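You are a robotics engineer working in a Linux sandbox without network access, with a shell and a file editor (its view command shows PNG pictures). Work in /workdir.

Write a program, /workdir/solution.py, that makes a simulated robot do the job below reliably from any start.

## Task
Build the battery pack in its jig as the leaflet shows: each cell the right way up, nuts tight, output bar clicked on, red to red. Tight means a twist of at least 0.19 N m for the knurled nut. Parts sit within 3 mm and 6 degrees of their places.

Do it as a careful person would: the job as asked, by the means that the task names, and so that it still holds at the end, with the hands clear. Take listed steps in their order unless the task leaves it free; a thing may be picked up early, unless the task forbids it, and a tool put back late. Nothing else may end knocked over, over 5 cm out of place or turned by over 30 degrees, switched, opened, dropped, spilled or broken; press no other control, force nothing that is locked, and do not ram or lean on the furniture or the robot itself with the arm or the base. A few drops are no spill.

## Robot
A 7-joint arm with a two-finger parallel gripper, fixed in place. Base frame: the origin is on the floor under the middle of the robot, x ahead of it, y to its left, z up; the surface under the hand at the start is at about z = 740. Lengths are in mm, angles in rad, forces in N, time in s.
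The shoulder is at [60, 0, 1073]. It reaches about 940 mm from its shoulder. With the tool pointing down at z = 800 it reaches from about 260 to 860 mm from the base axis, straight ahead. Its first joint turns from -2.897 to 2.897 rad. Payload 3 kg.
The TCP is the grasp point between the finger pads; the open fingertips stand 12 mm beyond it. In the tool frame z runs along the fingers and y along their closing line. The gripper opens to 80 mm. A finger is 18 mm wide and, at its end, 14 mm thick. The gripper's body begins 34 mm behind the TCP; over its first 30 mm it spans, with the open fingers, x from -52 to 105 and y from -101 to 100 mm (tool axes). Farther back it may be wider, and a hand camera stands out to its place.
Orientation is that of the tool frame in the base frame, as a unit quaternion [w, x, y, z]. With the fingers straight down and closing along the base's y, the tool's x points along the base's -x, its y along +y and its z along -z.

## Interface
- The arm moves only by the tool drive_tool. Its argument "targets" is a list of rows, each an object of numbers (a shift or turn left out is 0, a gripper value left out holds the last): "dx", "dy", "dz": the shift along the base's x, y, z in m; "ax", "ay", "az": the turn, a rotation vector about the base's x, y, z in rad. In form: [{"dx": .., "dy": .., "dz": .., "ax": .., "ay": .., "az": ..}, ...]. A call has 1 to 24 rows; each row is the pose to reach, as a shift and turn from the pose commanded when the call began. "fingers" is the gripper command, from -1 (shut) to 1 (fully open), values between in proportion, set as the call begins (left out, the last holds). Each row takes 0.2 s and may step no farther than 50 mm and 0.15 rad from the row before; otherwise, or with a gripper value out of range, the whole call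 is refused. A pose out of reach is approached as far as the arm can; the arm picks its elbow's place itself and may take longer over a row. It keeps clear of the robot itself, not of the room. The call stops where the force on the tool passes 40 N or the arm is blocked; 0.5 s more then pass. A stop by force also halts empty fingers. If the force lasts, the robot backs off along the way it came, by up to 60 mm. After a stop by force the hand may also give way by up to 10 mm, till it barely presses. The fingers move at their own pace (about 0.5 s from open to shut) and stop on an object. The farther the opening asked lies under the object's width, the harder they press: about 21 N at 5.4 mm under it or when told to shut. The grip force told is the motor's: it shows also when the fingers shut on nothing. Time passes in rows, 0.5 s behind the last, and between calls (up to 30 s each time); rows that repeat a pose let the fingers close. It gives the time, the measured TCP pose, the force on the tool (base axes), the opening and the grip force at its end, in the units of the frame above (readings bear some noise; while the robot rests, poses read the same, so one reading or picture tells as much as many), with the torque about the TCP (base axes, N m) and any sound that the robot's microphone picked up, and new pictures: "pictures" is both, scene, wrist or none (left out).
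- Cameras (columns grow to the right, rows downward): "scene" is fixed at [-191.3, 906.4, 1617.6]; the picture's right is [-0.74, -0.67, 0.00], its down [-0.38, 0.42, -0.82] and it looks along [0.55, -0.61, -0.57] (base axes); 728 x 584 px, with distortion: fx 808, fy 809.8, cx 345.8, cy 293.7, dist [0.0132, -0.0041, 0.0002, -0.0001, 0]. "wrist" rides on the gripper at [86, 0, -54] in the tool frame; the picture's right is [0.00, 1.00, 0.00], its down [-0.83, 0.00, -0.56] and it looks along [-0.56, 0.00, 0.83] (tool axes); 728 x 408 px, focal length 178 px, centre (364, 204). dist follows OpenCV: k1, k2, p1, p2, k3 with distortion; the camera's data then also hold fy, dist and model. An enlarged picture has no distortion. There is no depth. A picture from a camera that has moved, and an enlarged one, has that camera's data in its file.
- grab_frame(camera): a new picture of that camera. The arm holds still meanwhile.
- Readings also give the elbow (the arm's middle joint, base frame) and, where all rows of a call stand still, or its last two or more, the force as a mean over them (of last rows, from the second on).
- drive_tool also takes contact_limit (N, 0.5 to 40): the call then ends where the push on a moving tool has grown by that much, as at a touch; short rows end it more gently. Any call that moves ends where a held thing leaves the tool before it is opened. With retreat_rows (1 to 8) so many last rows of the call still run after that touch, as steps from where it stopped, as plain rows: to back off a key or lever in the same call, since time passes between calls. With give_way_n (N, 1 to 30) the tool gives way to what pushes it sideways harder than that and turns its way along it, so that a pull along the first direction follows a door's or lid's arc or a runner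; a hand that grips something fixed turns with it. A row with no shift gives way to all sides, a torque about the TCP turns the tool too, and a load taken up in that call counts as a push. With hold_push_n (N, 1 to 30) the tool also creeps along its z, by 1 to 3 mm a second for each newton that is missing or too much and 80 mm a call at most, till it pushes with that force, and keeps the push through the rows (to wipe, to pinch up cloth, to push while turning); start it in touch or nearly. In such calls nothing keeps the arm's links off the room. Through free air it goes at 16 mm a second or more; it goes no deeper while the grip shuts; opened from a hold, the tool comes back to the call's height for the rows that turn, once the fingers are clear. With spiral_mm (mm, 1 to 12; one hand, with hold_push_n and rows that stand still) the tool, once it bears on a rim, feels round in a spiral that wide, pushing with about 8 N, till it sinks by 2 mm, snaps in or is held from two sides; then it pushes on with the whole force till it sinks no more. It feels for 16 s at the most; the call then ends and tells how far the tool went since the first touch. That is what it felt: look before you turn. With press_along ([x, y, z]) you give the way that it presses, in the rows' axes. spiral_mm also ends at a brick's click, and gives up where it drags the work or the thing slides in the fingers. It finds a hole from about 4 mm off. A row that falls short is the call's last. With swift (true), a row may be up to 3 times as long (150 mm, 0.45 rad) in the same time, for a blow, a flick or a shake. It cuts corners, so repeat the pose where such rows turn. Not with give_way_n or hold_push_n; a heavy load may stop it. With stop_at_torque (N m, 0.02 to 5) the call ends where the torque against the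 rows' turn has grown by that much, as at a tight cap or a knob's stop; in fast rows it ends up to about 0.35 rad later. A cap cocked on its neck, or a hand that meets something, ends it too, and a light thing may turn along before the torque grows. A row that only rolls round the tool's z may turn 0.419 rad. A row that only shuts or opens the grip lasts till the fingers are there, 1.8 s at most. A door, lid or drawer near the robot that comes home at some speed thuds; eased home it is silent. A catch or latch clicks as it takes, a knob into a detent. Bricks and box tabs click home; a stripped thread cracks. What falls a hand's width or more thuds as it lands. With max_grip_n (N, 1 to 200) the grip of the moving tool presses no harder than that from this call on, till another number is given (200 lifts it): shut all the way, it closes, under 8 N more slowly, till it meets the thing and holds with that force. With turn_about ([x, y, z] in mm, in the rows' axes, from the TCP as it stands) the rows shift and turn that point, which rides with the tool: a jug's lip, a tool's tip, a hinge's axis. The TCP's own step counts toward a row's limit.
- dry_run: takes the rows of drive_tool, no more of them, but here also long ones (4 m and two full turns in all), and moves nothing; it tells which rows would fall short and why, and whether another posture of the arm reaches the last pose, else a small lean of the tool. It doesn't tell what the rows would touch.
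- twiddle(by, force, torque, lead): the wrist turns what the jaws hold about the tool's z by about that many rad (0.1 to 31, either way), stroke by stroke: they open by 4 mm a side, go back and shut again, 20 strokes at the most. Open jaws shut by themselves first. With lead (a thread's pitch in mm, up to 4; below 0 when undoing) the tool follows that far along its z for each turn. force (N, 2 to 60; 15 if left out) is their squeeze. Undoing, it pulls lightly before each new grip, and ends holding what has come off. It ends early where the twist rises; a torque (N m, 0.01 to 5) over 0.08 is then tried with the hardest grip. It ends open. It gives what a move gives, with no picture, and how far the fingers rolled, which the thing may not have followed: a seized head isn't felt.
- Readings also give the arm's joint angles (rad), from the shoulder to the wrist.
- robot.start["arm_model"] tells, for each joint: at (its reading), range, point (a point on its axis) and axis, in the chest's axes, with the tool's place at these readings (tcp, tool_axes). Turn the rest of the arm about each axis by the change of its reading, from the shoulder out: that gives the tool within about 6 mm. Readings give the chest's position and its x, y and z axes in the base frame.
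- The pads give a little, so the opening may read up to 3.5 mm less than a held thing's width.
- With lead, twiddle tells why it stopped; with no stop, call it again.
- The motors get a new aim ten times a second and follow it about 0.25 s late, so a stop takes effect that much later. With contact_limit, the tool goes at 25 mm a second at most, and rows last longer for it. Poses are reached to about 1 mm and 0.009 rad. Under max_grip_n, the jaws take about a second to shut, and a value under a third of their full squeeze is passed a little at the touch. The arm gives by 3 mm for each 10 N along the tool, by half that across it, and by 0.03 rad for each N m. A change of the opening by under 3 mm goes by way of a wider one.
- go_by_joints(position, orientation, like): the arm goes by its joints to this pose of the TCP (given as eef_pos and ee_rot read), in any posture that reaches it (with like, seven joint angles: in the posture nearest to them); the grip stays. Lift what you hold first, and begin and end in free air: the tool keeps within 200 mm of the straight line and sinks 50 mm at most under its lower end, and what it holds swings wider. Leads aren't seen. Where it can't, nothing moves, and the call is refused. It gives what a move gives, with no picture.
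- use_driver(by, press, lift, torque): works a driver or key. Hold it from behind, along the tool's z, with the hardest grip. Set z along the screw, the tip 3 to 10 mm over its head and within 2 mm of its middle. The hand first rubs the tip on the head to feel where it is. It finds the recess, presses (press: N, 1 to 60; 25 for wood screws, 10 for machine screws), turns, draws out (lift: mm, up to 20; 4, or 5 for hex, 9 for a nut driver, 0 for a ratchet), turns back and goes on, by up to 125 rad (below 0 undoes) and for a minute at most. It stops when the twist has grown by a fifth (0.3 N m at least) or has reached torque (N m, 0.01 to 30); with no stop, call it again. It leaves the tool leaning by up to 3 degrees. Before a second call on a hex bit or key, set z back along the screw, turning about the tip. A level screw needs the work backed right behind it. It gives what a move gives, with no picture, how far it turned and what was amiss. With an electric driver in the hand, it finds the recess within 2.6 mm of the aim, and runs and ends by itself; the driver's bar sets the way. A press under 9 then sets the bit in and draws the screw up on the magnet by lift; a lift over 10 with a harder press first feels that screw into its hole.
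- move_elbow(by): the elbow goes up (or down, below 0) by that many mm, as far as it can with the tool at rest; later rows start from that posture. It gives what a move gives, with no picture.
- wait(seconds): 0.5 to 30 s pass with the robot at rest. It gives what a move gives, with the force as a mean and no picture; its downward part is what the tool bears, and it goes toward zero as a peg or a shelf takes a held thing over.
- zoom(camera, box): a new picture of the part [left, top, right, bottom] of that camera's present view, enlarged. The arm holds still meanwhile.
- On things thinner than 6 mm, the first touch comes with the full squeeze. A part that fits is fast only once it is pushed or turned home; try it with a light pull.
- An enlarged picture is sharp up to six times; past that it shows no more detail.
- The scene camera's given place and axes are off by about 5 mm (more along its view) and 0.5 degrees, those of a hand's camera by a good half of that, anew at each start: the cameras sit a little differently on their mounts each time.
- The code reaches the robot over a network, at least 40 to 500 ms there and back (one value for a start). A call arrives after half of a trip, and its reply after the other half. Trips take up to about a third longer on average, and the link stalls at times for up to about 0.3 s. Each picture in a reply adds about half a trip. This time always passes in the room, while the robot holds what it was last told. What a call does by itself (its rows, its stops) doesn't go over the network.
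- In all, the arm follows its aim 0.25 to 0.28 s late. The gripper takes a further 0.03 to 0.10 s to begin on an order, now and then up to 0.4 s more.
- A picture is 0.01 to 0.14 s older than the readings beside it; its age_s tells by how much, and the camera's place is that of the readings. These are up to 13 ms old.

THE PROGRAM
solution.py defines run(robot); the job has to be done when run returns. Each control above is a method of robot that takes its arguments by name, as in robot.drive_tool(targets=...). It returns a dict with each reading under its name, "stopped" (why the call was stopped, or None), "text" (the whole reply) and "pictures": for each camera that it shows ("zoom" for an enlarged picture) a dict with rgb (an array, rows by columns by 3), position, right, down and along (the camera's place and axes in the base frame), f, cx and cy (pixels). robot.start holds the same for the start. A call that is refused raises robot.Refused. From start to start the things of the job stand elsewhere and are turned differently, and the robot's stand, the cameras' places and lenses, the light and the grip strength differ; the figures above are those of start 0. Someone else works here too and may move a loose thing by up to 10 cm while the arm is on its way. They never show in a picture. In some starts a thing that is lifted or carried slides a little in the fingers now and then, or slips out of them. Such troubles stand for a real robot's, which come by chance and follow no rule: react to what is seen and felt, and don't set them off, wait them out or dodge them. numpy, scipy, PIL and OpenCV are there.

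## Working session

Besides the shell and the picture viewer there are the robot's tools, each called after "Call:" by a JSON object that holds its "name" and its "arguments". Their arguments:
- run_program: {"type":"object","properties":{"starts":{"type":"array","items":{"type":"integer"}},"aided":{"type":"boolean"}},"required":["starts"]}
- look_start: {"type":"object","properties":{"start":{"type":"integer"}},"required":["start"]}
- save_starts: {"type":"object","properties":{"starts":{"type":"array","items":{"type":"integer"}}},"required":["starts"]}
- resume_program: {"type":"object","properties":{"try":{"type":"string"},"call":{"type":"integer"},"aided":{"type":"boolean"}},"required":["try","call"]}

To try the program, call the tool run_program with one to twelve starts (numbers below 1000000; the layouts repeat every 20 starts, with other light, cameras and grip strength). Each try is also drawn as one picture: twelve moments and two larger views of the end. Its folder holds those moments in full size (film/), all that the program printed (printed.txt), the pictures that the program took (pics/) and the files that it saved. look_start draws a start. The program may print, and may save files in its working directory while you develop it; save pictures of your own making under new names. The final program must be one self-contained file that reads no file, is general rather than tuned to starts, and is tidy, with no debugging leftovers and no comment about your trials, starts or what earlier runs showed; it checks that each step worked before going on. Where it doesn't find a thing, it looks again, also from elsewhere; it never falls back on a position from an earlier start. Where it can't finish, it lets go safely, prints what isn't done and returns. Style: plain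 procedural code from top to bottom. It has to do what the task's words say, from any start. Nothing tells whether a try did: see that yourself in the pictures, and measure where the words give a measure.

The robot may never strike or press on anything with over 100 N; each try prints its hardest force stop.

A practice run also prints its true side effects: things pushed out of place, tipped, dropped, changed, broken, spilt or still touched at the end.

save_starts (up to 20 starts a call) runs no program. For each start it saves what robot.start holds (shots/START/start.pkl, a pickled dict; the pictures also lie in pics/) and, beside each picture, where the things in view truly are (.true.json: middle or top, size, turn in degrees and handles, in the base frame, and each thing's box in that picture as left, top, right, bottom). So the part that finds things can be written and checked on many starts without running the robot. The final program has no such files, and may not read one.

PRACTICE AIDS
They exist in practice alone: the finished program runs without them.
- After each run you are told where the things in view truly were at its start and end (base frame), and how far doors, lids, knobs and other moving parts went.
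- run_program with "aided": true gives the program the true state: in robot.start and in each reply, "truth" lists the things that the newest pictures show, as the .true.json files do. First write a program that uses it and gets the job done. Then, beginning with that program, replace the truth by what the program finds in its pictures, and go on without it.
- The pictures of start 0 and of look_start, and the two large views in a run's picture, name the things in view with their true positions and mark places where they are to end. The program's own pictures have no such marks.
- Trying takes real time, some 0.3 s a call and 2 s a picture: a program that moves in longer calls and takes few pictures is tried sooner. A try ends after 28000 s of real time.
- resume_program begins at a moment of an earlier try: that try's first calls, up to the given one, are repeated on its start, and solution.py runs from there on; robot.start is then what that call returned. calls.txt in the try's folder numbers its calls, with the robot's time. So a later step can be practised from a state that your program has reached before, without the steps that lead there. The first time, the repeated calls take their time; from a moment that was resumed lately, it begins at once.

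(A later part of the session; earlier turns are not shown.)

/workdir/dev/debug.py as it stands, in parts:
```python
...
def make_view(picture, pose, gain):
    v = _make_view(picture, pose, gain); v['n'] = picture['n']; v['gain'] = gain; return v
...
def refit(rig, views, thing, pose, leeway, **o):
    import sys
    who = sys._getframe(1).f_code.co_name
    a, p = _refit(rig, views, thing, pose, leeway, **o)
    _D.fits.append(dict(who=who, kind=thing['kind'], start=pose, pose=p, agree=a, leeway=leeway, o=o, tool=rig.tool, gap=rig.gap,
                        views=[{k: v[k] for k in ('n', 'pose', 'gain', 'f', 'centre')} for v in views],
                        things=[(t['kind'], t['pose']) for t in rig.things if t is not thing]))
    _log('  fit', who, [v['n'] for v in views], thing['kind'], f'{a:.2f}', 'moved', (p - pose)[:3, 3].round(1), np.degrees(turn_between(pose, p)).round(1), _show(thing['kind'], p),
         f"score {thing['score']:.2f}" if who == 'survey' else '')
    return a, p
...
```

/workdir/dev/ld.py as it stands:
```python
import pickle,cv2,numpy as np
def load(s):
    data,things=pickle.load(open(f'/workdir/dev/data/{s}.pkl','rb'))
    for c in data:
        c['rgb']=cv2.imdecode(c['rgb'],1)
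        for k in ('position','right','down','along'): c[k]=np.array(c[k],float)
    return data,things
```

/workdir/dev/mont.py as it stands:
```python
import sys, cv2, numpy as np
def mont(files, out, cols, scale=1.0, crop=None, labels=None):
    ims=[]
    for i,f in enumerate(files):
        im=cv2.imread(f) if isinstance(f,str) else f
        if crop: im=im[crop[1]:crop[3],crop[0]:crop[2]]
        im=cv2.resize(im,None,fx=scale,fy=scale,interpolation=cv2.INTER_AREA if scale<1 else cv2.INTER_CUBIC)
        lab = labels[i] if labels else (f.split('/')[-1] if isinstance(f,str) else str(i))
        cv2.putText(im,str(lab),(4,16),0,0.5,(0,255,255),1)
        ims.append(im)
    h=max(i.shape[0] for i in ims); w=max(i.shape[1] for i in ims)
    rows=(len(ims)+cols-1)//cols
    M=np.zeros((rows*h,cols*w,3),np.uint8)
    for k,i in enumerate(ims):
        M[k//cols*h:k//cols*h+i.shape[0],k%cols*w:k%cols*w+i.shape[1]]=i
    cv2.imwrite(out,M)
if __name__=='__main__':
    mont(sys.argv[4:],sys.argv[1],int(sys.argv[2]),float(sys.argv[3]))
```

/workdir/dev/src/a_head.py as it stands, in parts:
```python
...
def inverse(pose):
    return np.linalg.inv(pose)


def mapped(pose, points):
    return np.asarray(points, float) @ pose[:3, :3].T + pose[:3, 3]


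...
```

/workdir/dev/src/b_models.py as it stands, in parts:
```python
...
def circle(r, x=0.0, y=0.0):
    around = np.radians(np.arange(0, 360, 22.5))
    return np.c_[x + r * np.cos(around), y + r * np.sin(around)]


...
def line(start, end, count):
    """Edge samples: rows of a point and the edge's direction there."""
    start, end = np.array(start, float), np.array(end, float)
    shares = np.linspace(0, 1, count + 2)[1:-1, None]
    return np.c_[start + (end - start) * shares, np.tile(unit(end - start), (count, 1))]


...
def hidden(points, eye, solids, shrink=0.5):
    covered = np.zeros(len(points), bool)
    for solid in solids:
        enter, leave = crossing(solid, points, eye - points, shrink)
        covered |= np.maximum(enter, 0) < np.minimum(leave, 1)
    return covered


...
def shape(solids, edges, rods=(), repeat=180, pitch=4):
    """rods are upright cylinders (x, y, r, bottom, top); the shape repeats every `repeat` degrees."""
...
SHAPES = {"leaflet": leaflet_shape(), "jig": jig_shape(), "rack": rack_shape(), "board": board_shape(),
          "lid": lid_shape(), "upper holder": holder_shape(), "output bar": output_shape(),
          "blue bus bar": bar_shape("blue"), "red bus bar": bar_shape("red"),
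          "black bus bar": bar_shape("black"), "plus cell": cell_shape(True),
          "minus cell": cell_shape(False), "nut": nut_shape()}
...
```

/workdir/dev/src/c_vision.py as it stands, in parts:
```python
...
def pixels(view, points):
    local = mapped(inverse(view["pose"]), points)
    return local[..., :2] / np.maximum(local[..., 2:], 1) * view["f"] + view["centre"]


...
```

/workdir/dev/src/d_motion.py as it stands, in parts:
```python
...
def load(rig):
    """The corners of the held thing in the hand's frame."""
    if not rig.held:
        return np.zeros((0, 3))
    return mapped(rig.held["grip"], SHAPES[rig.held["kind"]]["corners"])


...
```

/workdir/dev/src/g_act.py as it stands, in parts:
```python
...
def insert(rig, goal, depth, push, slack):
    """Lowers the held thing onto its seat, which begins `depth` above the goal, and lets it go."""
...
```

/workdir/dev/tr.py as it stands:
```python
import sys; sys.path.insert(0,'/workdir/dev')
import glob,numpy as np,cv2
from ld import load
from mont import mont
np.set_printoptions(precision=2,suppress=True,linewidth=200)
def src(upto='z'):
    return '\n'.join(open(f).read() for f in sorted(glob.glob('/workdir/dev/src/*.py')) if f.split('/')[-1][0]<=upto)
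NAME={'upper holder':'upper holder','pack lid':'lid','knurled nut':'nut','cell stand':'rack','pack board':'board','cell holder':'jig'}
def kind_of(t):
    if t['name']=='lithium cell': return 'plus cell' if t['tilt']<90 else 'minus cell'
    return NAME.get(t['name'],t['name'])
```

```bash
cd /workdir; grep -v "    \. " runs/018_start0/log.txt | cut -c1-210 | sed -n '16,100p'
```

```text
[26 49s]   fit calibrate [26] jig 0.93 moved [-0.1 -0.  -0.1] [ 0.  -0.1  0. ] [620.6 119.9 738.9] tilt 0.1 yaw 90.0  
[26 49s] calibrate -> mount [-2.47 -2.18  0.16] [-3.24  0.38 -2.09] jig [620.8 119.9 739. ] tilt 0.0 yaw 90.0  (23.1s)
[26 49s] survey
[26 49s]   fit survey [4, 6, 8, 10, 12, 14] leaflet 0.29 moved [2.1 0.4 0.2] [-0.  -0.   0.2] [873.5 100.2 739.2] tilt 0.0 yaw 19.6  score 0.73
[26 49s]   fit survey [4, 6, 8, 10, 12, 14] rack 0.87 moved [-0.5  0.4  0.8] [ 0.2  0.  -0.1] [520.6 368.8 739.8] tilt 0.2 yaw 90.8  score 0.93
[26 49s]   fit survey [4, 6, 8, 10, 12, 14] board 0.89 moved [-1.2 -1.8 -0.8] [0.1 0.1 0.4] [ 659.8 -170.5  738.2] tilt 0.2 yaw 98.7  score 0.78
[26 49s]   fit survey [4, 6, 8, 10, 12, 14] lid 0.92 moved [-0.2 -0.2 -0.9] [-0.1 -0.2 -0.2] [ 728.  -154.8  752.9] tilt 0.2 yaw 98.6 err [ 1.   0.2 -0.5] true tilt 0 yaw -81.0 score 1.01
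[26 49s]   fit survey [4, 6, 8, 10, 12, 14] upper holder 0.92 moved [ 1.2 -0.1  2. ] [-0.3  0.6 -0.4] [734.2 341.9 739.7] tilt 0.6 yaw 100.6 err [ 0.3 -0.  -0.3] true tilt 0 yaw -79.0 score 0.90
[26 49s]   fit survey [4, 6, 8, 10, 12, 14] output bar 1.00 moved [-0.2 -0.2  3.3] [ 0.1 -0.2  0.1] [ 650.9 -113.   744.4] tilt 0.3 yaw 98.8 err [ 0.8  0.9 -1.1] true tilt 0 yaw -81.0 score 0.72
[26 49s]   fit survey [4, 6, 8, 10, 12, 14] blue bus bar 0.95 moved [0.3 0.1 2.4] [0.2 0.  0.4] [460.4 -34.6 739.5] tilt 0.2 yaw 49.0 err [ 0.4  0.4 -0. ] true tilt 0 yaw -131.0 score 0.93
[26 49s]   fit survey [4, 6, 8, 10, 12, 14] red bus bar 0.94 moved [-0.3 -0.4  1.9] [ 0.2 -0.2  0. ] [ 465.3 -222.6  739. ] tilt 0.3 yaw 121.7 err [ 0.3  0.4 -0.5] true tilt 0 yaw -58.0 score 0.85
[26 49s]   fit survey [4, 6, 8, 10, 12, 14] black bus bar 0.99 moved [0.5 0.9 3.1] [ 0.   0.  -1.9] [ 592.7 -175.8  745.3] tilt 0.1 yaw 98.8 err [ 0.7  0.2 -0.2] true tilt 0 yaw -81.0 score 0.85
[26 49s]   fit survey [4, 6, 8, 10, 12, 14] plus cell 0.83 moved [-0.2  0.   0.4] [ 0.  -0.1 -0. ] [493.6 298.1 744.3] tilt 0.1 yaw 3.7 err [ 0.6  0.  -0.7] true tilt 0 yaw -89.0 score 0.89
[26 49s]   fit survey [4, 6, 8, 10, 12, 14] plus cell 0.83 moved [-0.3  0.2  0.7] [ 0.3 -0.2  0. ] [548.4 393.  744.4] tilt 0.4 yaw -1.3 err [ 0.2  0.8 -0.6] true tilt 0 yaw -89.0 score 0.86
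[26 49s]   fit survey [4, 6, 8, 10, 12, 14] plus cell 0.82 moved [ 0.1 -0.2  0.7] [ 0.  -0.3  0. ] [549.1 345.7 744.2] tilt 0.3 yaw 0.8 err [-0.   0.6 -0.8] true tilt 0 yaw -89.0 score 0.85
[26 49s]   fit survey [4, 6, 8, 10, 12, 14] plus cell 0.87 moved [ 0.9  0.6 -0.8] [ 0.1 -0.3 -0. ] [608.8 537.7 740.3] tilt 0.3 yaw 1.0 err [ 0.6 -0.4  0.3] true tilt 0 yaw 73.0 score 0.79
[26 49s]   fit survey [4, 6, 8, 10, 12, 14] minus cell 0.89 moved [ 1.2  2.3 -0.4] [-0.1 -0.   0. ] [548.1 439.7 743.9] tilt 0.1 yaw -11.9 err [ 1.1  0.8 -1. ] true tilt 180 yaw -89.0 score 0.69
[26 49s]   fit survey [4, 6, 8, 10, 12, 14] minus cell 0.80 moved [-0.   1.3  0.6] [ 0.2 -0.1  0. ] [492.8 393.  743.8] tilt 0.2 yaw -12.7 err [ 0.7  0.9 -1.2] true tilt 180 yaw -89.0 score 0.68
[26 49s]   fit survey [4, 6, 8, 10, 12, 14] minus cell 0.80 moved [2.2 2.2 0. ] [ 0.1 -0.2  0. ] [493.4 345.4 743.9] tilt 0.2 yaw 3.1 err [ 0.3  0.3 -1. ] true tilt 180 yaw -89.0 score 0.67
[26 49s]   fit survey [4, 6, 8, 10, 12, 14] minus cell 0.91 moved [ 0.6 -0.3  4.4] [-0.1 -0.   0. ] [549.7 298.7 743.7] tilt 0.1 yaw -1.9 err [ 0.7  0.8 -1.2] true tilt 180 yaw -89.0 score 0.67
[26 49s]   fit survey [4, 6, 8, 10, 12, 14] nut 0.90 moved [-0.   0.8  0.7] [-0.  -0.1 -0. ] [ 666.4 -215.1  744. ] tilt 0.1 yaw -1.5 err [ 0.4 -0.  -1.5] true tilt 0 yaw -81.0 score 1.00
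[26 49s]   fit survey [4, 6, 8, 10, 12, 14] nut 0.78 moved [2.8 0.  2.1] [ 0.3 -0.1 -1.8] [ 630.1 -297.3  747.6] tilt 40.3 yaw -84.0 err [1.6 5.8 2.3] true tilt 38 yaw 20.0 score 0.91
[26 49s] survey -> 20 (10.7s)
[26 49s] install plus cell (40.5, 21, 10)
[26 49s] pick plus cell
[30 68s]   fit pin_down [28, 30] plus cell 0.88 moved [ 0.5 -0.3  0.1] [ 0. -0. -0.] [494.1 297.7 744.4] tilt 0.1 yaw 3.7 err [ 1.  -0.3 -0.6] true tilt 0 yaw -89.0 
[30 68s]   fit pin_down [28, 30] plus cell 0.88 moved [-0.1  2.   1.2] [1.7 0.4 0. ] [494.1 297.7 744.4] tilt 0.1 yaw 0.7 err [ 1.  -0.3 -0.6] true tilt 0 yaw -89.0 
[30 68s]   fit pin_down [28, 30] plus cell 0.28 moved [ 3.7 -4.9  0.6] [-4.9 -3.8 -0.2] [492.4 300.1 744.7] tilt 9.4 yaw 0.9 err [ 2.  -3.  -0.8] true tilt 0 yaw -89.0 
[30 68s]   fit pin_down [28, 30] plus cell 0.31 moved [8.6 2.3 3.5] [ 3.3 -9.9 -0.7] [492.  298.  748.1] tilt 7.0 yaw 0.7 err [ 3.2 -1.1  2.8] true tilt 0 yaw -89.0 
[30 68s]   fit pin_down [28, 30] plus cell 0.29 moved [ 2.8 -1.8  1.1] [-0.  -4.7  1.4] [491.7 284.8 746.3] tilt 16.9 yaw 1.1 err [ 0.5 -3.2 -0.2] true tilt 0 yaw -89.0 
[30 68s]   fit pin_down [28, 30] plus cell 0.32 moved [ 0.4 -5.6 -2.4] [-4.5  0.4 -0.8] [499.8 281.  743. ] tilt 22.8 yaw 1.7 err [ 1.8 -4.4 -4.7] true tilt 0 yaw -89.0 
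[30 68s]   fit pin_down [28, 30] plus cell 0.26 moved [ 2.9 -0.5 -1. ] [-1.4 -1.4 -0.4] [507.7 295.2 744. ] tilt 19.3 yaw 0.8 err [ 3.2 -0.9 -3. ] true tilt 0 yaw -89.0 
[30 68s]   fit pin_down [28, 30] plus cell 0.28 moved [  5.4 -14.8   0.3] [-12.7  -3.9  -3.1] [505.  290.2 744.6] tilt 13.3 yaw -1.2 err [ 3.9 -7.9 -1.4] true tilt 0 yaw -89.0 
[30 68s] plan_grasp plus cell
[30 68s] plan_grasp -> at [ 0. -0. 65.] pitch 0 open 33 [494.  297.7 809.4] twist 45 lean 0 (0.0s)
[31 72s]   settled 0 [ 0.1  1.3 -1.5] [-2.  6. -3.]
[32 72s]   fit pick [32] plus cell 0.89 moved [-0.1  0.1  0.1] [0.3 0.1 0. ] [494.  297.8 744.5] tilt 0.3 yaw 34.4 err [ 1.  -0.4 -0.5] true tilt 0 yaw -89.0 
[32 72s]   fit pick [28, 30, 32] plus cell 0.88 moved [-0.1  0.2 -0.1] [0.2 0.1 0. ] [494.  297.9 744.3] tilt 0.2 yaw 34.4 err [ 1.  -0.2 -0.7] true tilt 0 yaw -89.0 
[36 79s]   settled 2 [ 0.3 -0.4  0.4] [-4.  4.  6.]
[38 83s] plan_place
[38 83s] plan_place -> [599.6 160.1 814.4] twist 43 lean 0 (0.1s)
[38 83s] insert 17 10 2
[39 86s] look_in_hand
[40 86s]   fit look_in_hand [40] plus cell 0.84 moved [ 0.4  0.6 -0.1] [0.5 0.3 0. ] [600.5 159.8 864.7] tilt 0.7 yaw 15.1 err [ 0.8  0.4 -1.3] true tilt 1 yaw -109.0 
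[40 86s] look_in_hand -> [-1.07 -0.07 65.55] (1.5s)
[41 87s]   settled 1 [-0.3  0.6  0.4] [-1. -2. -4.]
[47 97s]   settled 5 [ 0.3 -0.2  0.7] [4. 3. 1.]
[48 101s]   height 0.26 off [ 0.22 -0.27]
[48 101s]   height 0.26 off [ 0.22 -0.27]
[50 105s] verify plus cell
[53 108s]   fit verify [53] jig 0.93 moved [-0.3 -0.3  0. ] [-0.  -0.   0.2] [620.5 119.5 739. ] tilt 0.0 yaw 90.2  
[54 108s]   fit verify [54] plus cell 0.79 moved [-0.1 -0.8 -0.3] [-0.3  0.  -0. ] [599.6 159.6 748.7] tilt 0.3 yaw 15.0 err [ 0.6 -0.2 -1.3] true tilt 0 yaw -109.0 
[54 108s] install plus cell (40.5, -21, 10)
[54 108s] pick plus cell
[58 114s]   fit pin_down [56, 58] plus cell 0.86 moved [ 0.1 -0.3 -0. ] [-0.1  0.3 -0. ] [549.3 345.4 744.2] tilt 0.1 yaw 0.8 err [ 1.3  0.4 -0.8] true tilt 0 yaw -89.0 
[58 114s]   fit pin_down [56, 58] plus cell 0.85 moved [-1.8  1.4  1. ] [ 1.2  2.1 -0. ] [549.3 345.3 744.1] tilt 0.1 yaw -0.5 err [ 1.3  0.4 -0.9] true tilt 0 yaw -89.0 
[58 114s]   fit pin_down [56, 58] plus cell 0.23 moved [-4.  -1.  -3.1] [-2.5  3.3  1.1] [541.7 352.2 740.9] tilt 14.9 yaw 0.9 err [-0.3  0.6 -5.3] true tilt 0 yaw -89.0 
[58 114s]   fit pin_down [56, 58] plus cell 0.28 moved [1.3 2.8 3.1] [ 3.4 -2.3 -0.9] [541.7 346.8 747.3] tilt 13.1 yaw -0.6 err [1.5 0.4 1.3] true tilt 0 yaw -89.0 
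[58 114s]   fit pin_down [56, 58] plus cell 0.31 moved [ 2.  -1.3  1.9] [ 0.7 -4.1  1.1] [547.8 333.5 746.8] tilt 15.7 yaw 0.0 err [ 1.1 -2.2  0.5] true tilt 0 yaw -89.0 
[58 114s]   fit pin_down [56, 58] plus cell 0.38 moved [-0.8 -3.2 -1.6] [-1.   1.5 -0.6] [555.6 331.7 743.9] tilt 19.5 yaw 0.7 err [ 2.2 -3.  -3.1] true tilt 0 yaw -89.0 
[58 114s]   fit pin_down [56, 58] plus cell 0.38 moved [ 1.2 -4.  -5.9] [-4.7  1.6 -1.1] [562.8 340.  739.5] tilt 18.7 yaw -0.1 err [ 4.3 -1.3 -7.3] true tilt 0 yaw -89.0 
[58 114s]   fit pin_down [56, 58] plus cell 0.29 moved [ 6.3 -9.5 -0.7] [-8.4 -4.4 -2.7] [562.8 343.7 744. ] tilt 16.1 yaw -3.0 err [ 5.5 -4.2 -2.4] true tilt 0 yaw -89.0 
[58 114s] plan_grasp plus cell
[58 114s] plan_grasp -> at [-0. -0. 65.] pitch 0 open 33 [549.3 345.5 809.2] twist 45 lean 0 (0.0s)
[60 120s]   settled 1 [0.2 0.7 1.8] [-5.  4.  2.]
[61 120s]   fit pick [61] plus cell 0.91 moved [ 0.1 -0.2  0.2] [ 0.1 -0.1  0. ] [549.3 345.2 744.4] tilt 0.0 yaw 35.2 err [ 1.3  0.2 -0.6] true tilt 0 yaw -89.0 
[61 120s]   fit pick [56, 58, 61] plus cell 0.86 moved [ 0.1 -0.  -0. ] [ 0. -0. -0.] [549.3 345.3 744.1] tilt 0.1 yaw 35.2 err [ 1.3  0.4 -0.9] true tilt 0 yaw -89.0 
[65 127s]   settled 2 [ 0.4 -0.4 -0. ] [ 2. -0.  2.]
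[67 130s] plan_place
[67 130s] plan_place -> [641.  159.9 814.5] twist 15 lean 0 (0.2s)
[67 130s] insert 17 10 2
[68 135s] look_in_hand
[69 135s]   fit look_in_hand [69] plus cell 0.84 moved [-0.   0.6 -0.2] [ 0.9  0.7 -0. ] [641.1 161.6 864.8] tilt 1.1 yaw -15.0 err [ 0.5  0.1 -0.2] true tilt 1 yaw -139.0 
[69 135s] look_in_hand -> [-0.65  0.56 65.64] (1.1s)
[70 136s]   settled 1 [ 0.5 -0.5 -0.8] [-0. -1.  1.]
[73 143s]   settled 2 [-0.1  0.  -0.3] [-0. -1.  1.]
[74 146s]   height -0.05 off [0.24 0.41]
[74 146s]   height -0.05 off [0.24 0.41]
[76 150s] verify plus cell
[79 153s]   fit verify [79] jig 0.93 moved [-0. -0.  0.] [-0.   0.   0.1] [620.5 119.5 739. ] tilt 0.0 yaw 90.3  
[80 153s]   fit verify [80] plus cell 0.87 moved [-0.9 -0.6  1.1] [-0.1  0.5 -0. ] [640.5 159.5 750.1] tilt 0.5 yaw -14.8 err [-0.2 -0.4  0.1] true tilt 0 yaw -139.0 
[80 153s] install minus cell (13.5, 21, 10)
[80 153s] pick minus cell
[84 160s]   fit pin_down [82, 84] minus cell 0.95 moved [-0.2 -0.3  0.1] [0.1 0.2 0. ] [493.2 345.1 744. ] tilt 0.2 yaw 3.1 err [ 1.2 -0.  -0.9] true tilt 180 yaw -89.0 
[84 160s]   fit pin_down [82, 84] minus cell 0.94 moved [-1.7 -2.1  2. ] [-1.8  1.  -0. ] [493.2 345.1 744. ] tilt 0.2 yaw -1.3 err [ 1.2 -0.  -0.9] true tilt 180 yaw -89.0 
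```

```bash
cd /workdir; grep -v "    \. " runs/018_start0/log.txt | grep -E "look_in_hand \[|height|verify \[|plan_.*->|!!" | uniq | cut -c1-200 | sed -n '13,90p'; grep -c . runs/018_start0/log.txt; grep "settled" runs/018_start0/log.txt | awk '{print $4}' | tr '\n' ' '
```

```text
[84 160s] plan_grasp -> at [ 0.  0. 65.] pitch 0 open 33 [493.2 344.9 809. ] twist 45 lean 0 (0.0s)
[91 174s] plan_place -> [599.4 133.1 814. ] twist 61 lean 0 (0.1s)
[93 178s]   fit look_in_hand [93] minus cell 0.98 moved [-0.6 -0.4  0.3] [-0.2  0.8 -0. ] [598.9 134.  866. ] tilt 0.4 yaw 30.6 err [ 1.1  0.1 -0.9] true tilt 179 yaw -97.0 
[102 194s]   height 0.26 off [ 0.38 -0.54]
[107 201s]   fit verify [107] jig 0.89 moved [ 0.3 -0.   0. ] [-0.   0.   0.1] [620.8 119.5 739. ] tilt 0.0 yaw 90.4  
[108 201s]   fit verify [108] minus cell 0.97 moved [ 0.3 -1.3  0.8] [-0.5  0.2  0. ] [599.7 131.5 749.7] tilt 0.5 yaw 30.3 err [ 0.8 -0.2 -0.2] true tilt 180 yaw -97.0 
[112 207s] plan_grasp -> at [ 0.  0. 65.] pitch 0 open 33 [549.  298.3 809.7] twist 45 lean 0 (0.0s)
[123 226s] plan_place -> [641.7 133.1 815.1] twist 48 lean 0 (0.2s)
[125 229s]   fit look_in_hand [125] minus cell 0.93 moved [ 1.  -0.1  0.1] [-0.  -0.1 -0. ] [641.7 133.  864.3] tilt 0.2 yaw 15.4 err [ 0.6 -0.1 -0.7] true tilt 180 yaw -105.0 
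[132 243s]   height 0.16 off [0.36 0.98]
[137 250s]   fit verify [137] jig 0.90 moved [-0.1  0.1 -0. ] [-0.   0.   0.1] [620.7 119.6 739. ] tilt 0.0 yaw 90.5  
[138 250s]   fit verify [138] minus cell 0.98 moved [-0.9 -0.5  1. ] [-0.6  0.4 -0. ] [640.8 132.6 750. ] tilt 0.7 yaw 15.4 err [ 0.  -1.1  0. ] true tilt 180 yaw -106.0 
[142 257s] plan_grasp -> at [-0. -0. 65.] pitch 0 open 33 [548.3 392.3 809.3] twist 45 lean 0 (0.0s)
[154 276s] plan_place -> [599.8 106.2 813.7] twist 64 lean 0 (0.3s)
[156 280s]   fit look_in_hand [156] plus cell 0.91 moved [-0.7 -0.3  0.1] [-0.2  1.1 -0. ] [598.  106.7 864.7] tilt 1.3 yaw 30.6 err [ 0.8 -0.2 -0.3] true tilt 1 yaw -97.0 
[160 291s]   height 0.28 off [0.37 0.88]
[165 298s]   fit verify [165] jig 0.91 moved [0.  0.1 0. ] [0.  0.  0.1] [620.7 119.7 739. ] tilt 0.0 yaw 90.6  
[166 298s]   fit verify [166] plus cell 0.79 moved [-0.1 -1.1  2.1] [-0.6  0.2  0. ] [599.7 104.9 751. ] tilt 0.6 yaw 30.5 err [ 0.8 -0.8  1. ] true tilt 0 yaw -97.0 
[170 306s] plan_grasp -> at [-0. -0. 65.] pitch 0 open 33 [609.1 538.2 804.2] twist 45 lean 0 (0.0s)
[178 322s] plan_place -> [642.1 106.  813.9] twist 110 lean 0 (0.3s)
[180 327s]   fit look_in_hand [180] plus cell 0.89 moved [ 0.1  0.7 -0.2] [ 0.1 -0.   0. ] [641.6 108.3 863.1] tilt 0.3 yaw 76.0 err [-0.4  1.1 -0.9] true tilt 0 yaw 105.0 
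[189 343s]   height -0.03 off [ 0.18 -0.68]
[194 350s]   fit verify [194] jig 0.90 moved [ 0.1 -0.3 -0. ] [-0.   0.  -0.1] [620.8 119.4 739. ] tilt 0.0 yaw 90.5  
[195 350s]   fit verify [195] plus cell 0.79 moved [ 0.7 -1.5  0.5] [-0.7 -0.4 -0. ] [642.5 105.  749.5] tilt 0.8 yaw 75.6 err [ 1.3 -0.7 -0.5] true tilt 0 yaw 105.0 
[199 357s] plan_grasp -> at [ 0.  0. 65.] pitch 0 open 33 [492.2 391.9 809. ] twist 45 lean 1 (0.0s)
[207 372s] plan_place -> [600.2  78.8 813.3] twist 52 lean 0 (0.3s)
[209 377s]   fit look_in_hand [209] minus cell 0.95 moved [-0.  -0.8  0.1] [-0.2  0.5 -0. ] [601.6  76.8 864.6] tilt 0.5 yaw 15.5 err [ 0.9  0.  -0.4] true tilt 180 yaw -116.0 
[218 393s]   height -0.02 off [-0.5   0.22]
[223 400s]   fit verify [223] jig 0.90 moved [-0.1  0.1  0. ] [ 0. -0. -0.] [620.7 119.4 739. ] tilt 0.0 yaw 90.5  
[224 400s]   fit verify [224] minus cell 0.94 moved [-0.8 -0.5  0.9] [-0.5  0.3 -0. ] [599.3  78.1 749.9] tilt 0.5 yaw 15.5 err [ 0.5 -0.6 -0.1] true tilt 180 yaw -116.0 
[228 407s] plan_grasp -> at [ 0.  0. 65.] pitch 0 open 33 [547.9 439.4 808.9] twist 45 lean 0 (0.0s)
[235 421s] plan_place -> [642.   79.  814.9] twist 53 lean 0 (0.4s)
[237 426s]   fit look_in_hand [237] minus cell 0.99 moved [-0.3 -0.5  0.2] [-0.1  1.  -0. ] [641.5  79.9 865.8] tilt 0.7 yaw 15.5 err [ 0.9  0.  -1.2] true tilt 179 yaw -116.0 
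[244 440s]   height -0.24 off [-0.1   0.32]
[249 447s]   fit verify [249] jig 0.97 moved [0.  0.1 0. ] [ 0. -0. -0.] [620.7 119.6 739. ] tilt 0.0 yaw 90.5  
[250 447s]   fit verify [250] minus cell 0.97 moved [-0.9 -0.7  0.6] [-0.5  0.4 -0. ] [641.1  78.4 749.6] tilt 0.6 yaw 15.5 err [ 0.3 -0.3 -0.3] true tilt 180 yaw -116.0 
[254 454s] plan_grasp -> at [ 0.  0. 18.] pitch 0 open 80 [734.6 341.7 757.3] twist 74 lean 0 (0.1s)
[261 470s] plan_place -> [620.7 119.4 823.3] twist 78 lean 0 (0.0s)
[263 473s]   fit look_in_hand [263] upper holder 0.96 moved [ 1.   0.2 -0.1] [ 0.  -0.2 -0.2] [621.8 117.9 879.9] tilt 0.3 yaw 90.2 err [ 0.7 -0.1 -1.1] true tilt 0 yaw -90.0 
[274 491s]   height -0.15 off [ 0.27 -0.49]
[279 498s]   fit verify [279] jig 0.93 moved [ 0.  0. -0.] [-0.   0.  -0.1] [620.7 119.6 739. ] tilt 0.0 yaw 90.4  
[280 498s]   fit verify [280] upper holder 0.93 moved [ 0.1 -0.2  0. ] [ 0.  -0.1  0. ] [620.7 119.4 805. ] tilt 0.1 yaw 90.5 err [ 0.7  0.3 -1. ] true tilt 0 yaw -89.0 
[285 508s] plan_grasp -> at [ 0.  0. 22.] pitch 0 open 23.8 [ 593.1 -177.6  767.6] twist 117 lean 6 (0.0s)
[295 527s] plan_place -> [620.9  78.8 840.1] twist 82 lean 0 (0.0s)
[297 531s]   fit look_in_hand [297] black bus bar 0.82 moved [ 0.7  0.9 -1.1] [-0.4 -0.   0.3] [623.1  78.5 875.2] tilt 0.5 yaw 91.1 err [ 1.   0.6 -0.3] true tilt 4 yaw -89.0 
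[301 538s]   height 3.92 off [ 0.13 -2.05]
[302 550s]   height 0.64 off [-3.1   1.79]
[307 558s]   fit verify [307] jig 0.79 moved [-0.4  0.1  0. ] [-0.  -0.  -0.3] [620.4 119.7 739. ] tilt 0.0 yaw 90.0  
[308 558s]   fit verify [308] black bus bar 0.67 moved [-1.3 -0.2  2.3] [ 0.4 -1.1 -0.3] [619.7  78.9 821.3] tilt 1.2 yaw 90.1 err [ 0.4 -1.2  1.8] true tilt 0 yaw -90.0 
[308 558s] !! verify the black bus bar is not on its seat
[406 749s] !! install the black bus bar could not be put in
692
0 2 1 5 1 2 1 2 0 1 1 6 3 2 0 5 1 5 1 1 1 1 1 6 0 2 1 6 0 1 0 5 0 0 2 6 0 3 1 1 
```

```bash
cd /workdir; cat > dev/rv.py <<'E'
import sys,pickle,json,glob; sys.path.insert(0,'/workdir/dev')
from tr import *
exec(src('h'))
def rundir(r): return glob.glob(f'/workdir/runs/{r}')[0] if '_' in r else glob.glob(f'/workdir/runs/{r}_*')[0]
def fits(r): return pickle.load(open(rundir(r)+'/fits.pkl','rb'))
def picture(r,n):
    f=glob.glob(f'{rundir(r)}/pics/{n:03d}_zoom.png')[0]; c=json.load(open(f[:-3]+'json')); c['rgb']=cv2.imread(f)[...,::-1].copy(); return c
def views_of(r,F):
    V=[]
    for v in F['views']:
        c=picture(r,v['n']); w=make_view(c,v['pose'],v['gain']); w['rgb']=c['rgb']; w['n']=v['n']
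        w['hand']=v.get('hand',(np.eye(4),[])); V.append(w)
    return V
def rig_of(F):
    return SimpleNamespace(things=[dict(kind=k,pose=p,fixed=False) for k,p in F['things']],tool=F['tool'],gap=F['gap'],table=740.,failed=[],held=None)
def overlay(v,kind,pose,scale=2,pad=25,bright=1.0):
    im=cv2.resize(np.clip(v['rgb'][...,::-1]*bright,0,255).astype(np.uint8),None,fx=scale,fy=scale,interpolation=cv2.INTER_CUBIC)
    model=SHAPES[kind]; eye=mapped(inverse(pose),v['pose'][:3,3]); S=[model['edges']]
    for x,y,r,b,t in model['rods']:
        toward=eye[:2]-(x,y); half=np.arccos(min(1,r/np.linalg.norm(toward)))
        for side in np.arctan2(toward[1],toward[0])+np.array([half,-half]):
            spot=x+r*np.cos(side),y+r*np.sin(side); S.append(line((*spot,b),(*spot,t),8))
    S=np.vstack(S); P=S[~hidden(S[:,:3],eye,model['solids']),:3]
    U=(pixels(v,mapped(pose,P))+0.5)*scale-0.5
    for u in U: cv2.circle(im,tuple((u*16).astype(int)),22,(255,0,255),-1,cv2.LINE_AA,4)
    lo=np.maximum(U.min(0)-pad*scale,0).astype(int); hi=(U.max(0)+pad*scale).astype(int)
    return im[lo[1]:hi[1],lo[0]:hi[0]].copy()
def best(r,who,kind=None,n=None):
    G={}
    for F in fits(r):
        key=tuple(v['n'] for v in F['views'])
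        if F['who']==who and (kind is None or kind in F['kind']) and (n is None or n in key):
            key=(key,F['kind'],id(F) if who=='survey' else 0)
            if key not in G or F['agree']>G[key]['agree']: G[key]=F
    return list(G.values())
if __name__=='__main__':
    ims=[];lab=[]
    for spec in sys.argv[4:]:
        r,who,n=spec.split(':')
        for F in best(r,who,*((None,int(n)) if n.isdigit() else (n,))):
            for v in views_of(r,F):
                ims.append(overlay(v,F['kind'],F['pose'],float(sys.argv[3]))); lab.append(f"{v['n']} {F['agree']:.2f}")
    mont(ims,sys.argv[1],int(sys.argv[2]),1.0,labels=lab)
E
sed -i "s/for k in ('n', 'pose', 'gain', 'f', 'centre')/for k in ('n', 'pose', 'gain', 'f', 'centre', 'hand')/" dev/debug.py
grep -A22 "pick black" runs/018_start0/log.txt | cut -c1-200 | head -24; python3 dev/rv.py dev/m1.png 4 2 018:pin_down:black 018:look_in_hand:black 018:verify:black
```

```text
[280 498s] pick black bus bar
[281 503s]     . drive 22 {} [630.2, -129.0, 981.3] F [0.0, -0.8, -0.1] gap 78.7 
[282 505s]     . drive 6 {} [631.6, -145.0, 989.4] F [0.8, -0.5, 0.0] gap 78.7 
[284 508s]     . drive 11 {} [605.7, -227.5, 987.1] F [-0.2, 0.2, -0.4] gap 78.7 
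[285 508s]   fit pin_down [283, 285] black bus bar 0.77 moved [ 0.  -0.4  0.4] [-0.5  0.2 -0.1] [ 592.7 -176.2  745.7] tilt 0.5 yaw 98.6 err [ 0.8 -0.1  0.2] true tilt 0 yaw -81.0 
[285 508s]   fit pin_down [283, 285] black bus bar 0.77 moved [ 0.1 -0.3  1.9] [-1.6  1.2 -0.2] [ 592.7 -176.2  745.7] tilt 0.5 yaw 98.6 err [ 0.8 -0.1  0.2] true tilt 0 yaw -81.0 
[285 508s]   fit pin_down [283, 285] black bus bar 0.77 moved [ 2.3 -4.2  1.2] [-16.5  -7.3   0.1] [ 592.7 -176.2  745.7] tilt 0.4 yaw 98.6 err [ 0.8 -0.1  0.2] true tilt 0 yaw -81.0 
[285 508s]   fit pin_down [283, 285] black bus bar 0.77 moved [ 4.5 -0.3  1.2] [ -1.6 -16.    0.1] [ 592.7 -176.2  745.7] tilt 0.5 yaw 98.6 err [ 0.8 -0.1  0.2] true tilt 0 yaw -81.0 
[285 508s]   fit pin_down [283, 285] black bus bar 0.77 moved [2.3 3.5 1.2] [13.2 -7.4 -0.2] [ 592.7 -176.2  745.7] tilt 0.5 yaw 98.6 err [ 0.8 -0.1  0.2] true tilt 0 yaw -81.0 
[285 508s]   fit pin_down [283, 285] black bus bar 0.77 moved [-2.1  3.5  1.2] [13.2  9.7 -0.5] [ 592.7 -176.2  745.7] tilt 0.5 yaw 98.6 err [ 0.8 -0.1  0.2] true tilt 0 yaw -81.0 
[285 508s]   fit pin_down [283, 285] black bus bar 0.77 moved [-4.3 -0.3  1.2] [-1.6 18.4 -0.4] [ 592.7 -176.2  745.7] tilt 0.5 yaw 98.6 err [ 0.8 -0.1  0.2] true tilt 0 yaw -81.0 
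[285 508s]   fit pin_down [283, 285] black bus bar 0.86 moved [-2.2 -3.5  1.3] [-10.7  10.7   0.5] [ 592.6 -175.6  745.7] tilt 5.5 yaw 98.7 err [ 0.9 -0.8  0.2] true tilt 0 yaw -81.0 
[285 508s] plan_grasp black bus bar
[285 508s] plan_grasp -> at [ 0.  0. 22.] pitch 0 open 23.8 [ 593.1 -177.6  767.6] twist 117 lean 6 (0.0s)
[286 514s]     . drive 22 {} [593.9, -179.5, 884.4] F [0.5, 0.0, 0.3] gap 78.7 
[287 515s]     . drive 4 {} [593.6, -178.4, 808.7] F [-0.4, 0.3, 0.0] gap 78.7 
[287 515s]   settled 0 [ 0.5 -0.8  1.1] [-1.  0. -2.]
[288 515s]   fit pick [288] black bus bar 0.71 moved [-0.   0.5 -0.7] [-2.9 -0.7 -0.3] [ 592.6 -175.1  745.1] tilt 2.5 yaw 98.4 err [ 0.7  0.3 -0.5] true tilt 0 yaw -81.0 
[288 515s]   fit pick [283, 285, 288] black bus bar 0.71 moved [-0.  -0.2  0.4] [-2.1 -0.1 -0.1] [ 592.6 -175.8  746.2] tilt 3.5 yaw 98.6 err [ 0.8 -0.6  0.6] true tilt 0 yaw -81.0 
[289 518s]     . drive 4 {'fingers': -0.405} [593.5, -178.4, 808.9] F [1.1, 0.7, 0.0] gap 23.8 
[290 520s]     . drive 9 {'contact_limit': 5} [594.3, -176.0, 769.9] F [-0.2, -0.3, 1.1] gap 23.8 
[291 521s]     . drive 2 {} [592.5, -178.1, 768.8] F [-0.1, -0.5, 0.2] gap 23.8 
[292 522s]     . drive 2 {} [593.7, -176.4, 768.6] F [-0.9, -0.6, -0.1] gap 23.8 Traceback (most recent call last):
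  File "/workdir/dev/rv.py", line 41, in <module>
    for v in views_of(r,F):
             ~~~~~~~~^^^^^
  File "/workdir/dev/rv.py", line 11, in views_of
    c=picture(r,v['n']); w=make_view(c,v['pose'],v['gain']); w['rgb']=c['rgb']; w['n']=v['n']
  File "/workdir/dev/rv.py", line 7, in picture
    f=glob.glob(f'{rundir(r)}/pics/{n:03d}_zoom.png')[0]; c=json.load(open(f[:-3]+'json')); c['rgb']=cv2.imread(f)[...,::-1].copy(); return c
      ~~~~~~~~~~~~~~~~~~~~~~~~~~~~~~~~~~~~~~~~~~~~~~~^^^
IndexError: list index out of range
```

View /workdir/dev/m1.png

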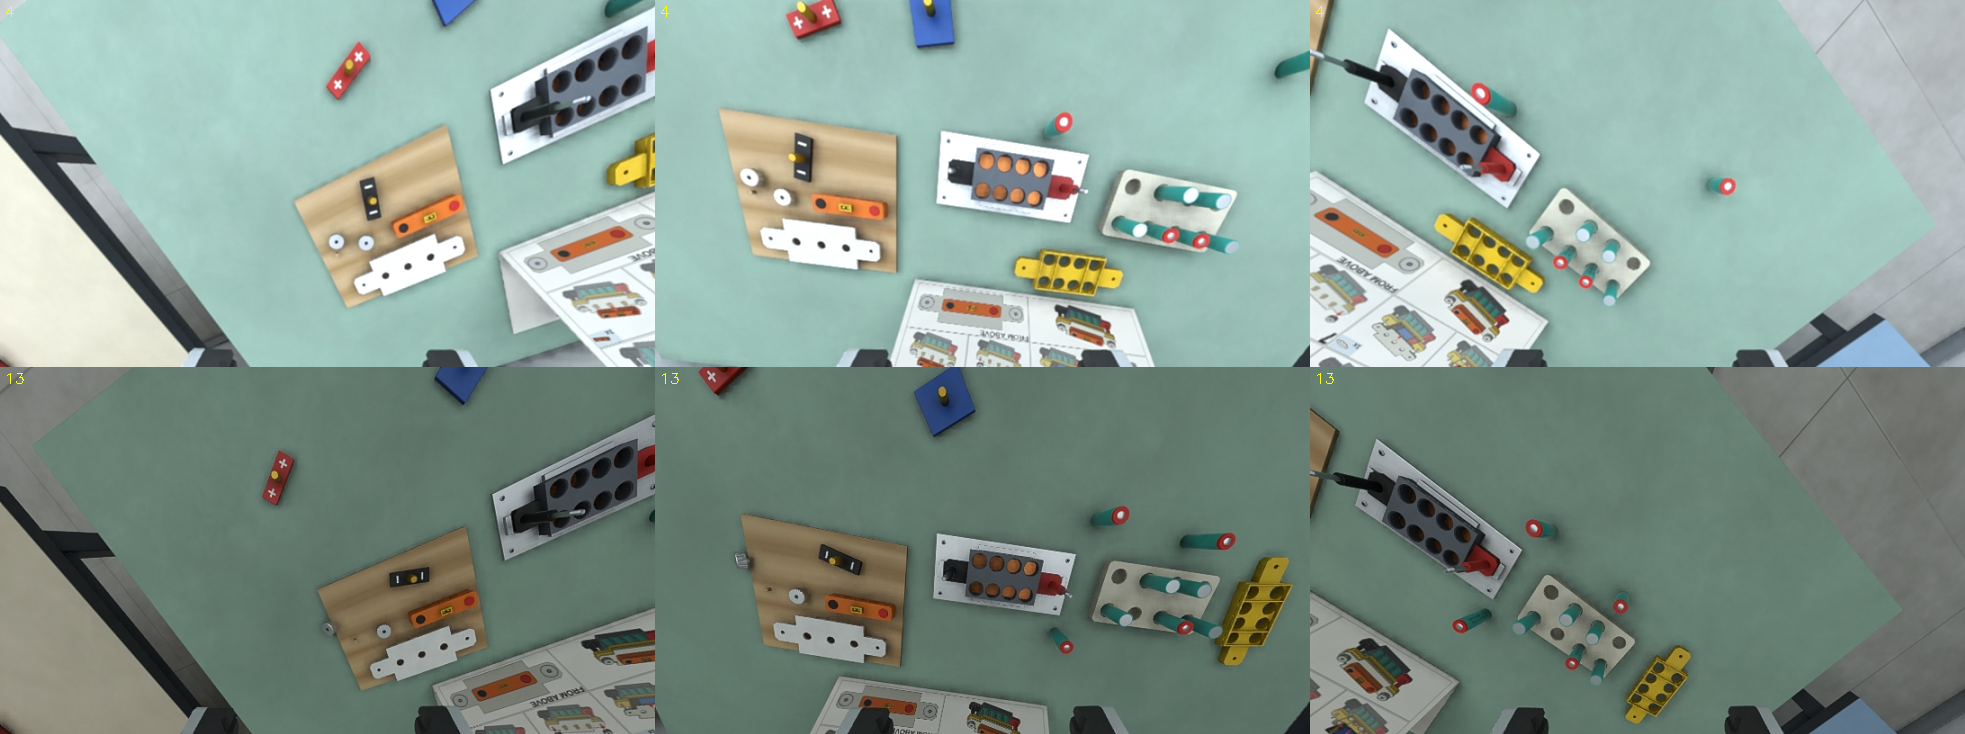

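```bash
cd /workdir; ls runs/018_start0/pics | grep png | head -12 | tr '\n' ' '; ls runs/018_start0/pics | grep -c png; ls runs/018_start0/pics | grep png | tail -3; ls -la runs/018_start0; head -8 runs/018_start0/calls.txt
```

```text
000_scene.png 000_wrist.png 004_zoom.png 007_zoom.png 009_zoom.png 012_zoom.png 014_zoom.png 017_zoom.png 020_zoom.png 022_zoom.png 027_zoom.png 031_zoom.png 115
451_zoom.png
453_zoom.png
455_zoom.png
total 1676
drwxr-xr-x  4 agent agent    4096 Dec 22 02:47 .
drwxr-xr-x 45 agent agent    4096 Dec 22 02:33 ..
-rw-r--r--  1 agent agent    8538 Jan  1  1970 calls.txt
drwxr-xr-x  2 agent agent    4096 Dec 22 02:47 film
-rw-r--r--  1 agent agent 1337918 Jan  1  1970 film.png
-rw-r--r--  1 agent agent  193148 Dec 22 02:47 fits.pkl
-rw-r--r--  1 agent agent   71094 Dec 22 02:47 log.txt
drwxr-xr-x  2 agent agent   12288 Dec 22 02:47 pics
-rw-r--r--  1 agent agent     530 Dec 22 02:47 printed.txt
-rw-r--r--  1 agent agent   57732 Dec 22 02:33 solution.py
1 1.4 s drive_tool
2 2.5 s drive_tool
3 4.4 s go_by_joints
4 4.6 s zoom
5 6.6 s drive_tool
6 6.7 s zoom
7 10.3 s drive_tool
8 10.5 s zoom
```

```bash
cd /workdir; python3 - <<'E'
p='dev/rv.py'; s=open(p).read()
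s=s.replace("""    f=glob.glob(f'{rundir(r)}/pics/{n:03d}_zoom.png')[0]; c=""","""    z=[int(l.split()[0]) for l in open(rundir(r)+'/calls.txt') if l.strip().endswith('zoom')]
    f=sorted(glob.glob(f'{rundir(r)}/pics/*_zoom.png'),key=lambda f:int(f.split('/')[-1].split('_')[0]))
    if len(f)!=len(z): k=sorted({v['n'] for F in fits(r) for v in F['views']}); z=k if len(k)==len(f) else list(k)
    f=f[z.index(n)]; c=""")
open(p,'w').write(s)
E
python3 dev/rv.py dev/m1.png 4 2 018:pin_down:black 018:look_in_hand:black 018:verify:black
```

```text
(no output)
```

View /workdir/dev/m1.png

```text
read_image /workdir/dev/m1.png failed: ret.returncode=1, ret.stderr=b'convert: the picture is 4176x613 pixels; each side may be at most 4096\n'
```

```bash
cd /workdir; python3 - <<'E'
p='dev/rv.py'; s=open(p).read()
s=s.replace("""    return im[lo[1]:hi[1],lo[0]:hi[0]].copy()""","""    im=im[lo[1]:hi[1],lo[0]:hi[0]]; k=size/max(im.shape[:2])
    return cv2.resize(im,None,fx=k,fy=k,interpolation=cv2.INTER_AREA)""").replace("def overlay(v,kind,pose,scale=2,pad=25,bright=1.0):","def overlay(v,kind,pose,size=400,pad=14,bright=1.0):\n    scale=float(np.clip(size/(np.ptp(pixels(v,mapped(pose,SHAPES[kind]['corners'])),axis=0).max()+2*pad),0.8,5))")
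open(p,'w').write(s)
E
python3 dev/rv.py dev/m1.png 4 420 018:pin_down:black 018:look_in_hand:black 018:verify:black
```

```text
(no output)
```

View /workdir/dev/m1.png

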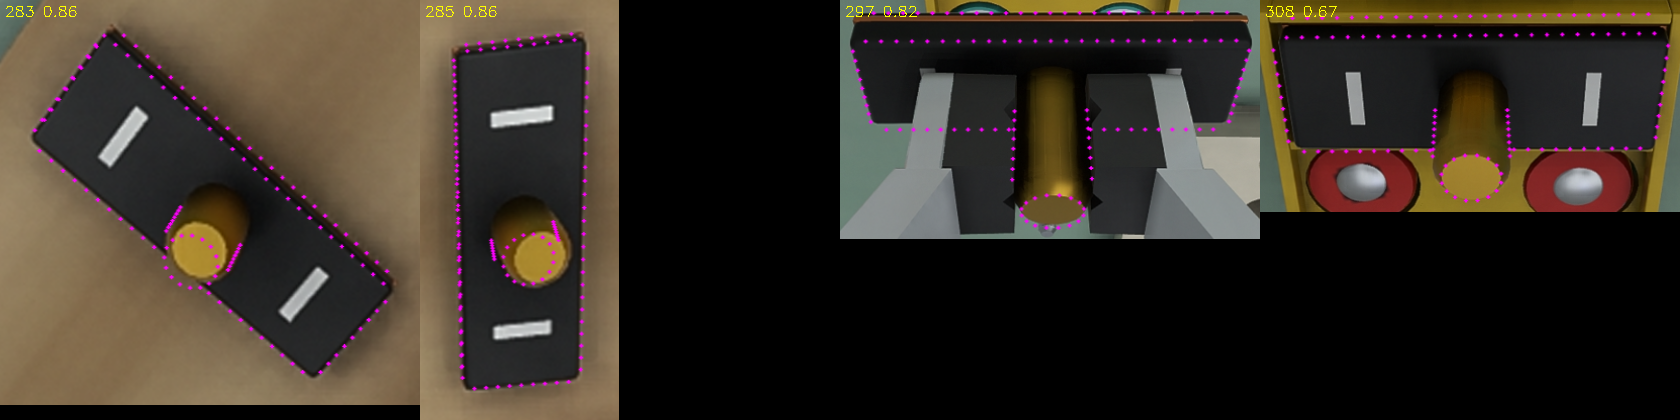

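```bash
cd /workdir; cat > /tmp/v.py <<'E'
import sys; sys.path.insert(0,'dev')
from rv import *
ims=[];lab=[]
def g(c): return (255*(c[...,::-1]/255.)**0.6).astype(np.uint8)
ims.append(g(picture('018',297)['rgb'])); ims.append(g(picture('018',288)['rgb']))
data,things=load(4)
for c in data:
    if c['tag'] in ('close red bus bar','close blue bus bar','close output bar','close knurled nut'): ims.append(g(c['rgb']))
mont(ims[:6],'dev/m1.png',2,1.0)
E
python3 /tmp/v.py
```

```text
Traceback (most recent call last):
  File "/tmp/v.py", line 6, in <module>
    data,things=load(4)
                ~~~~^^^
  File "<string>", line 613, in load
AttributeError: 'int' object has no attribute 'held'
```

View /workdir/dev/m1.png

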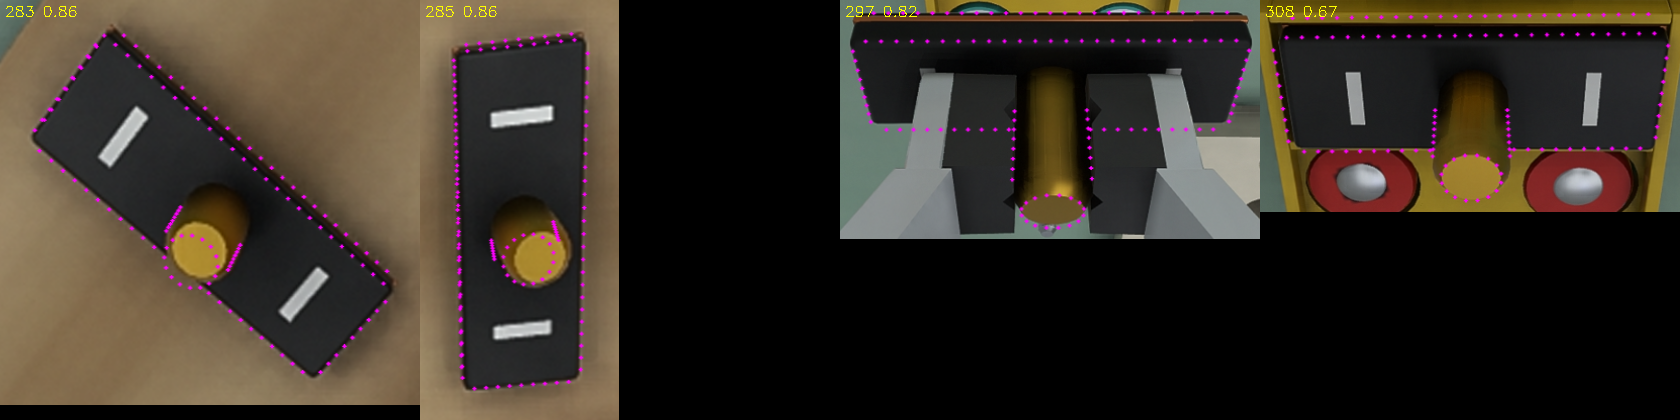

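```bash
cd /workdir; sed -i "s/^exec(src('h'))/from ld import load as ldata\nexec(src('h'))/" dev/rv.py; sed -i 's/load(4)/ldata(4)/' /tmp/v.py; python3 /tmp/v.py && echo ok
```

```text
ok
```

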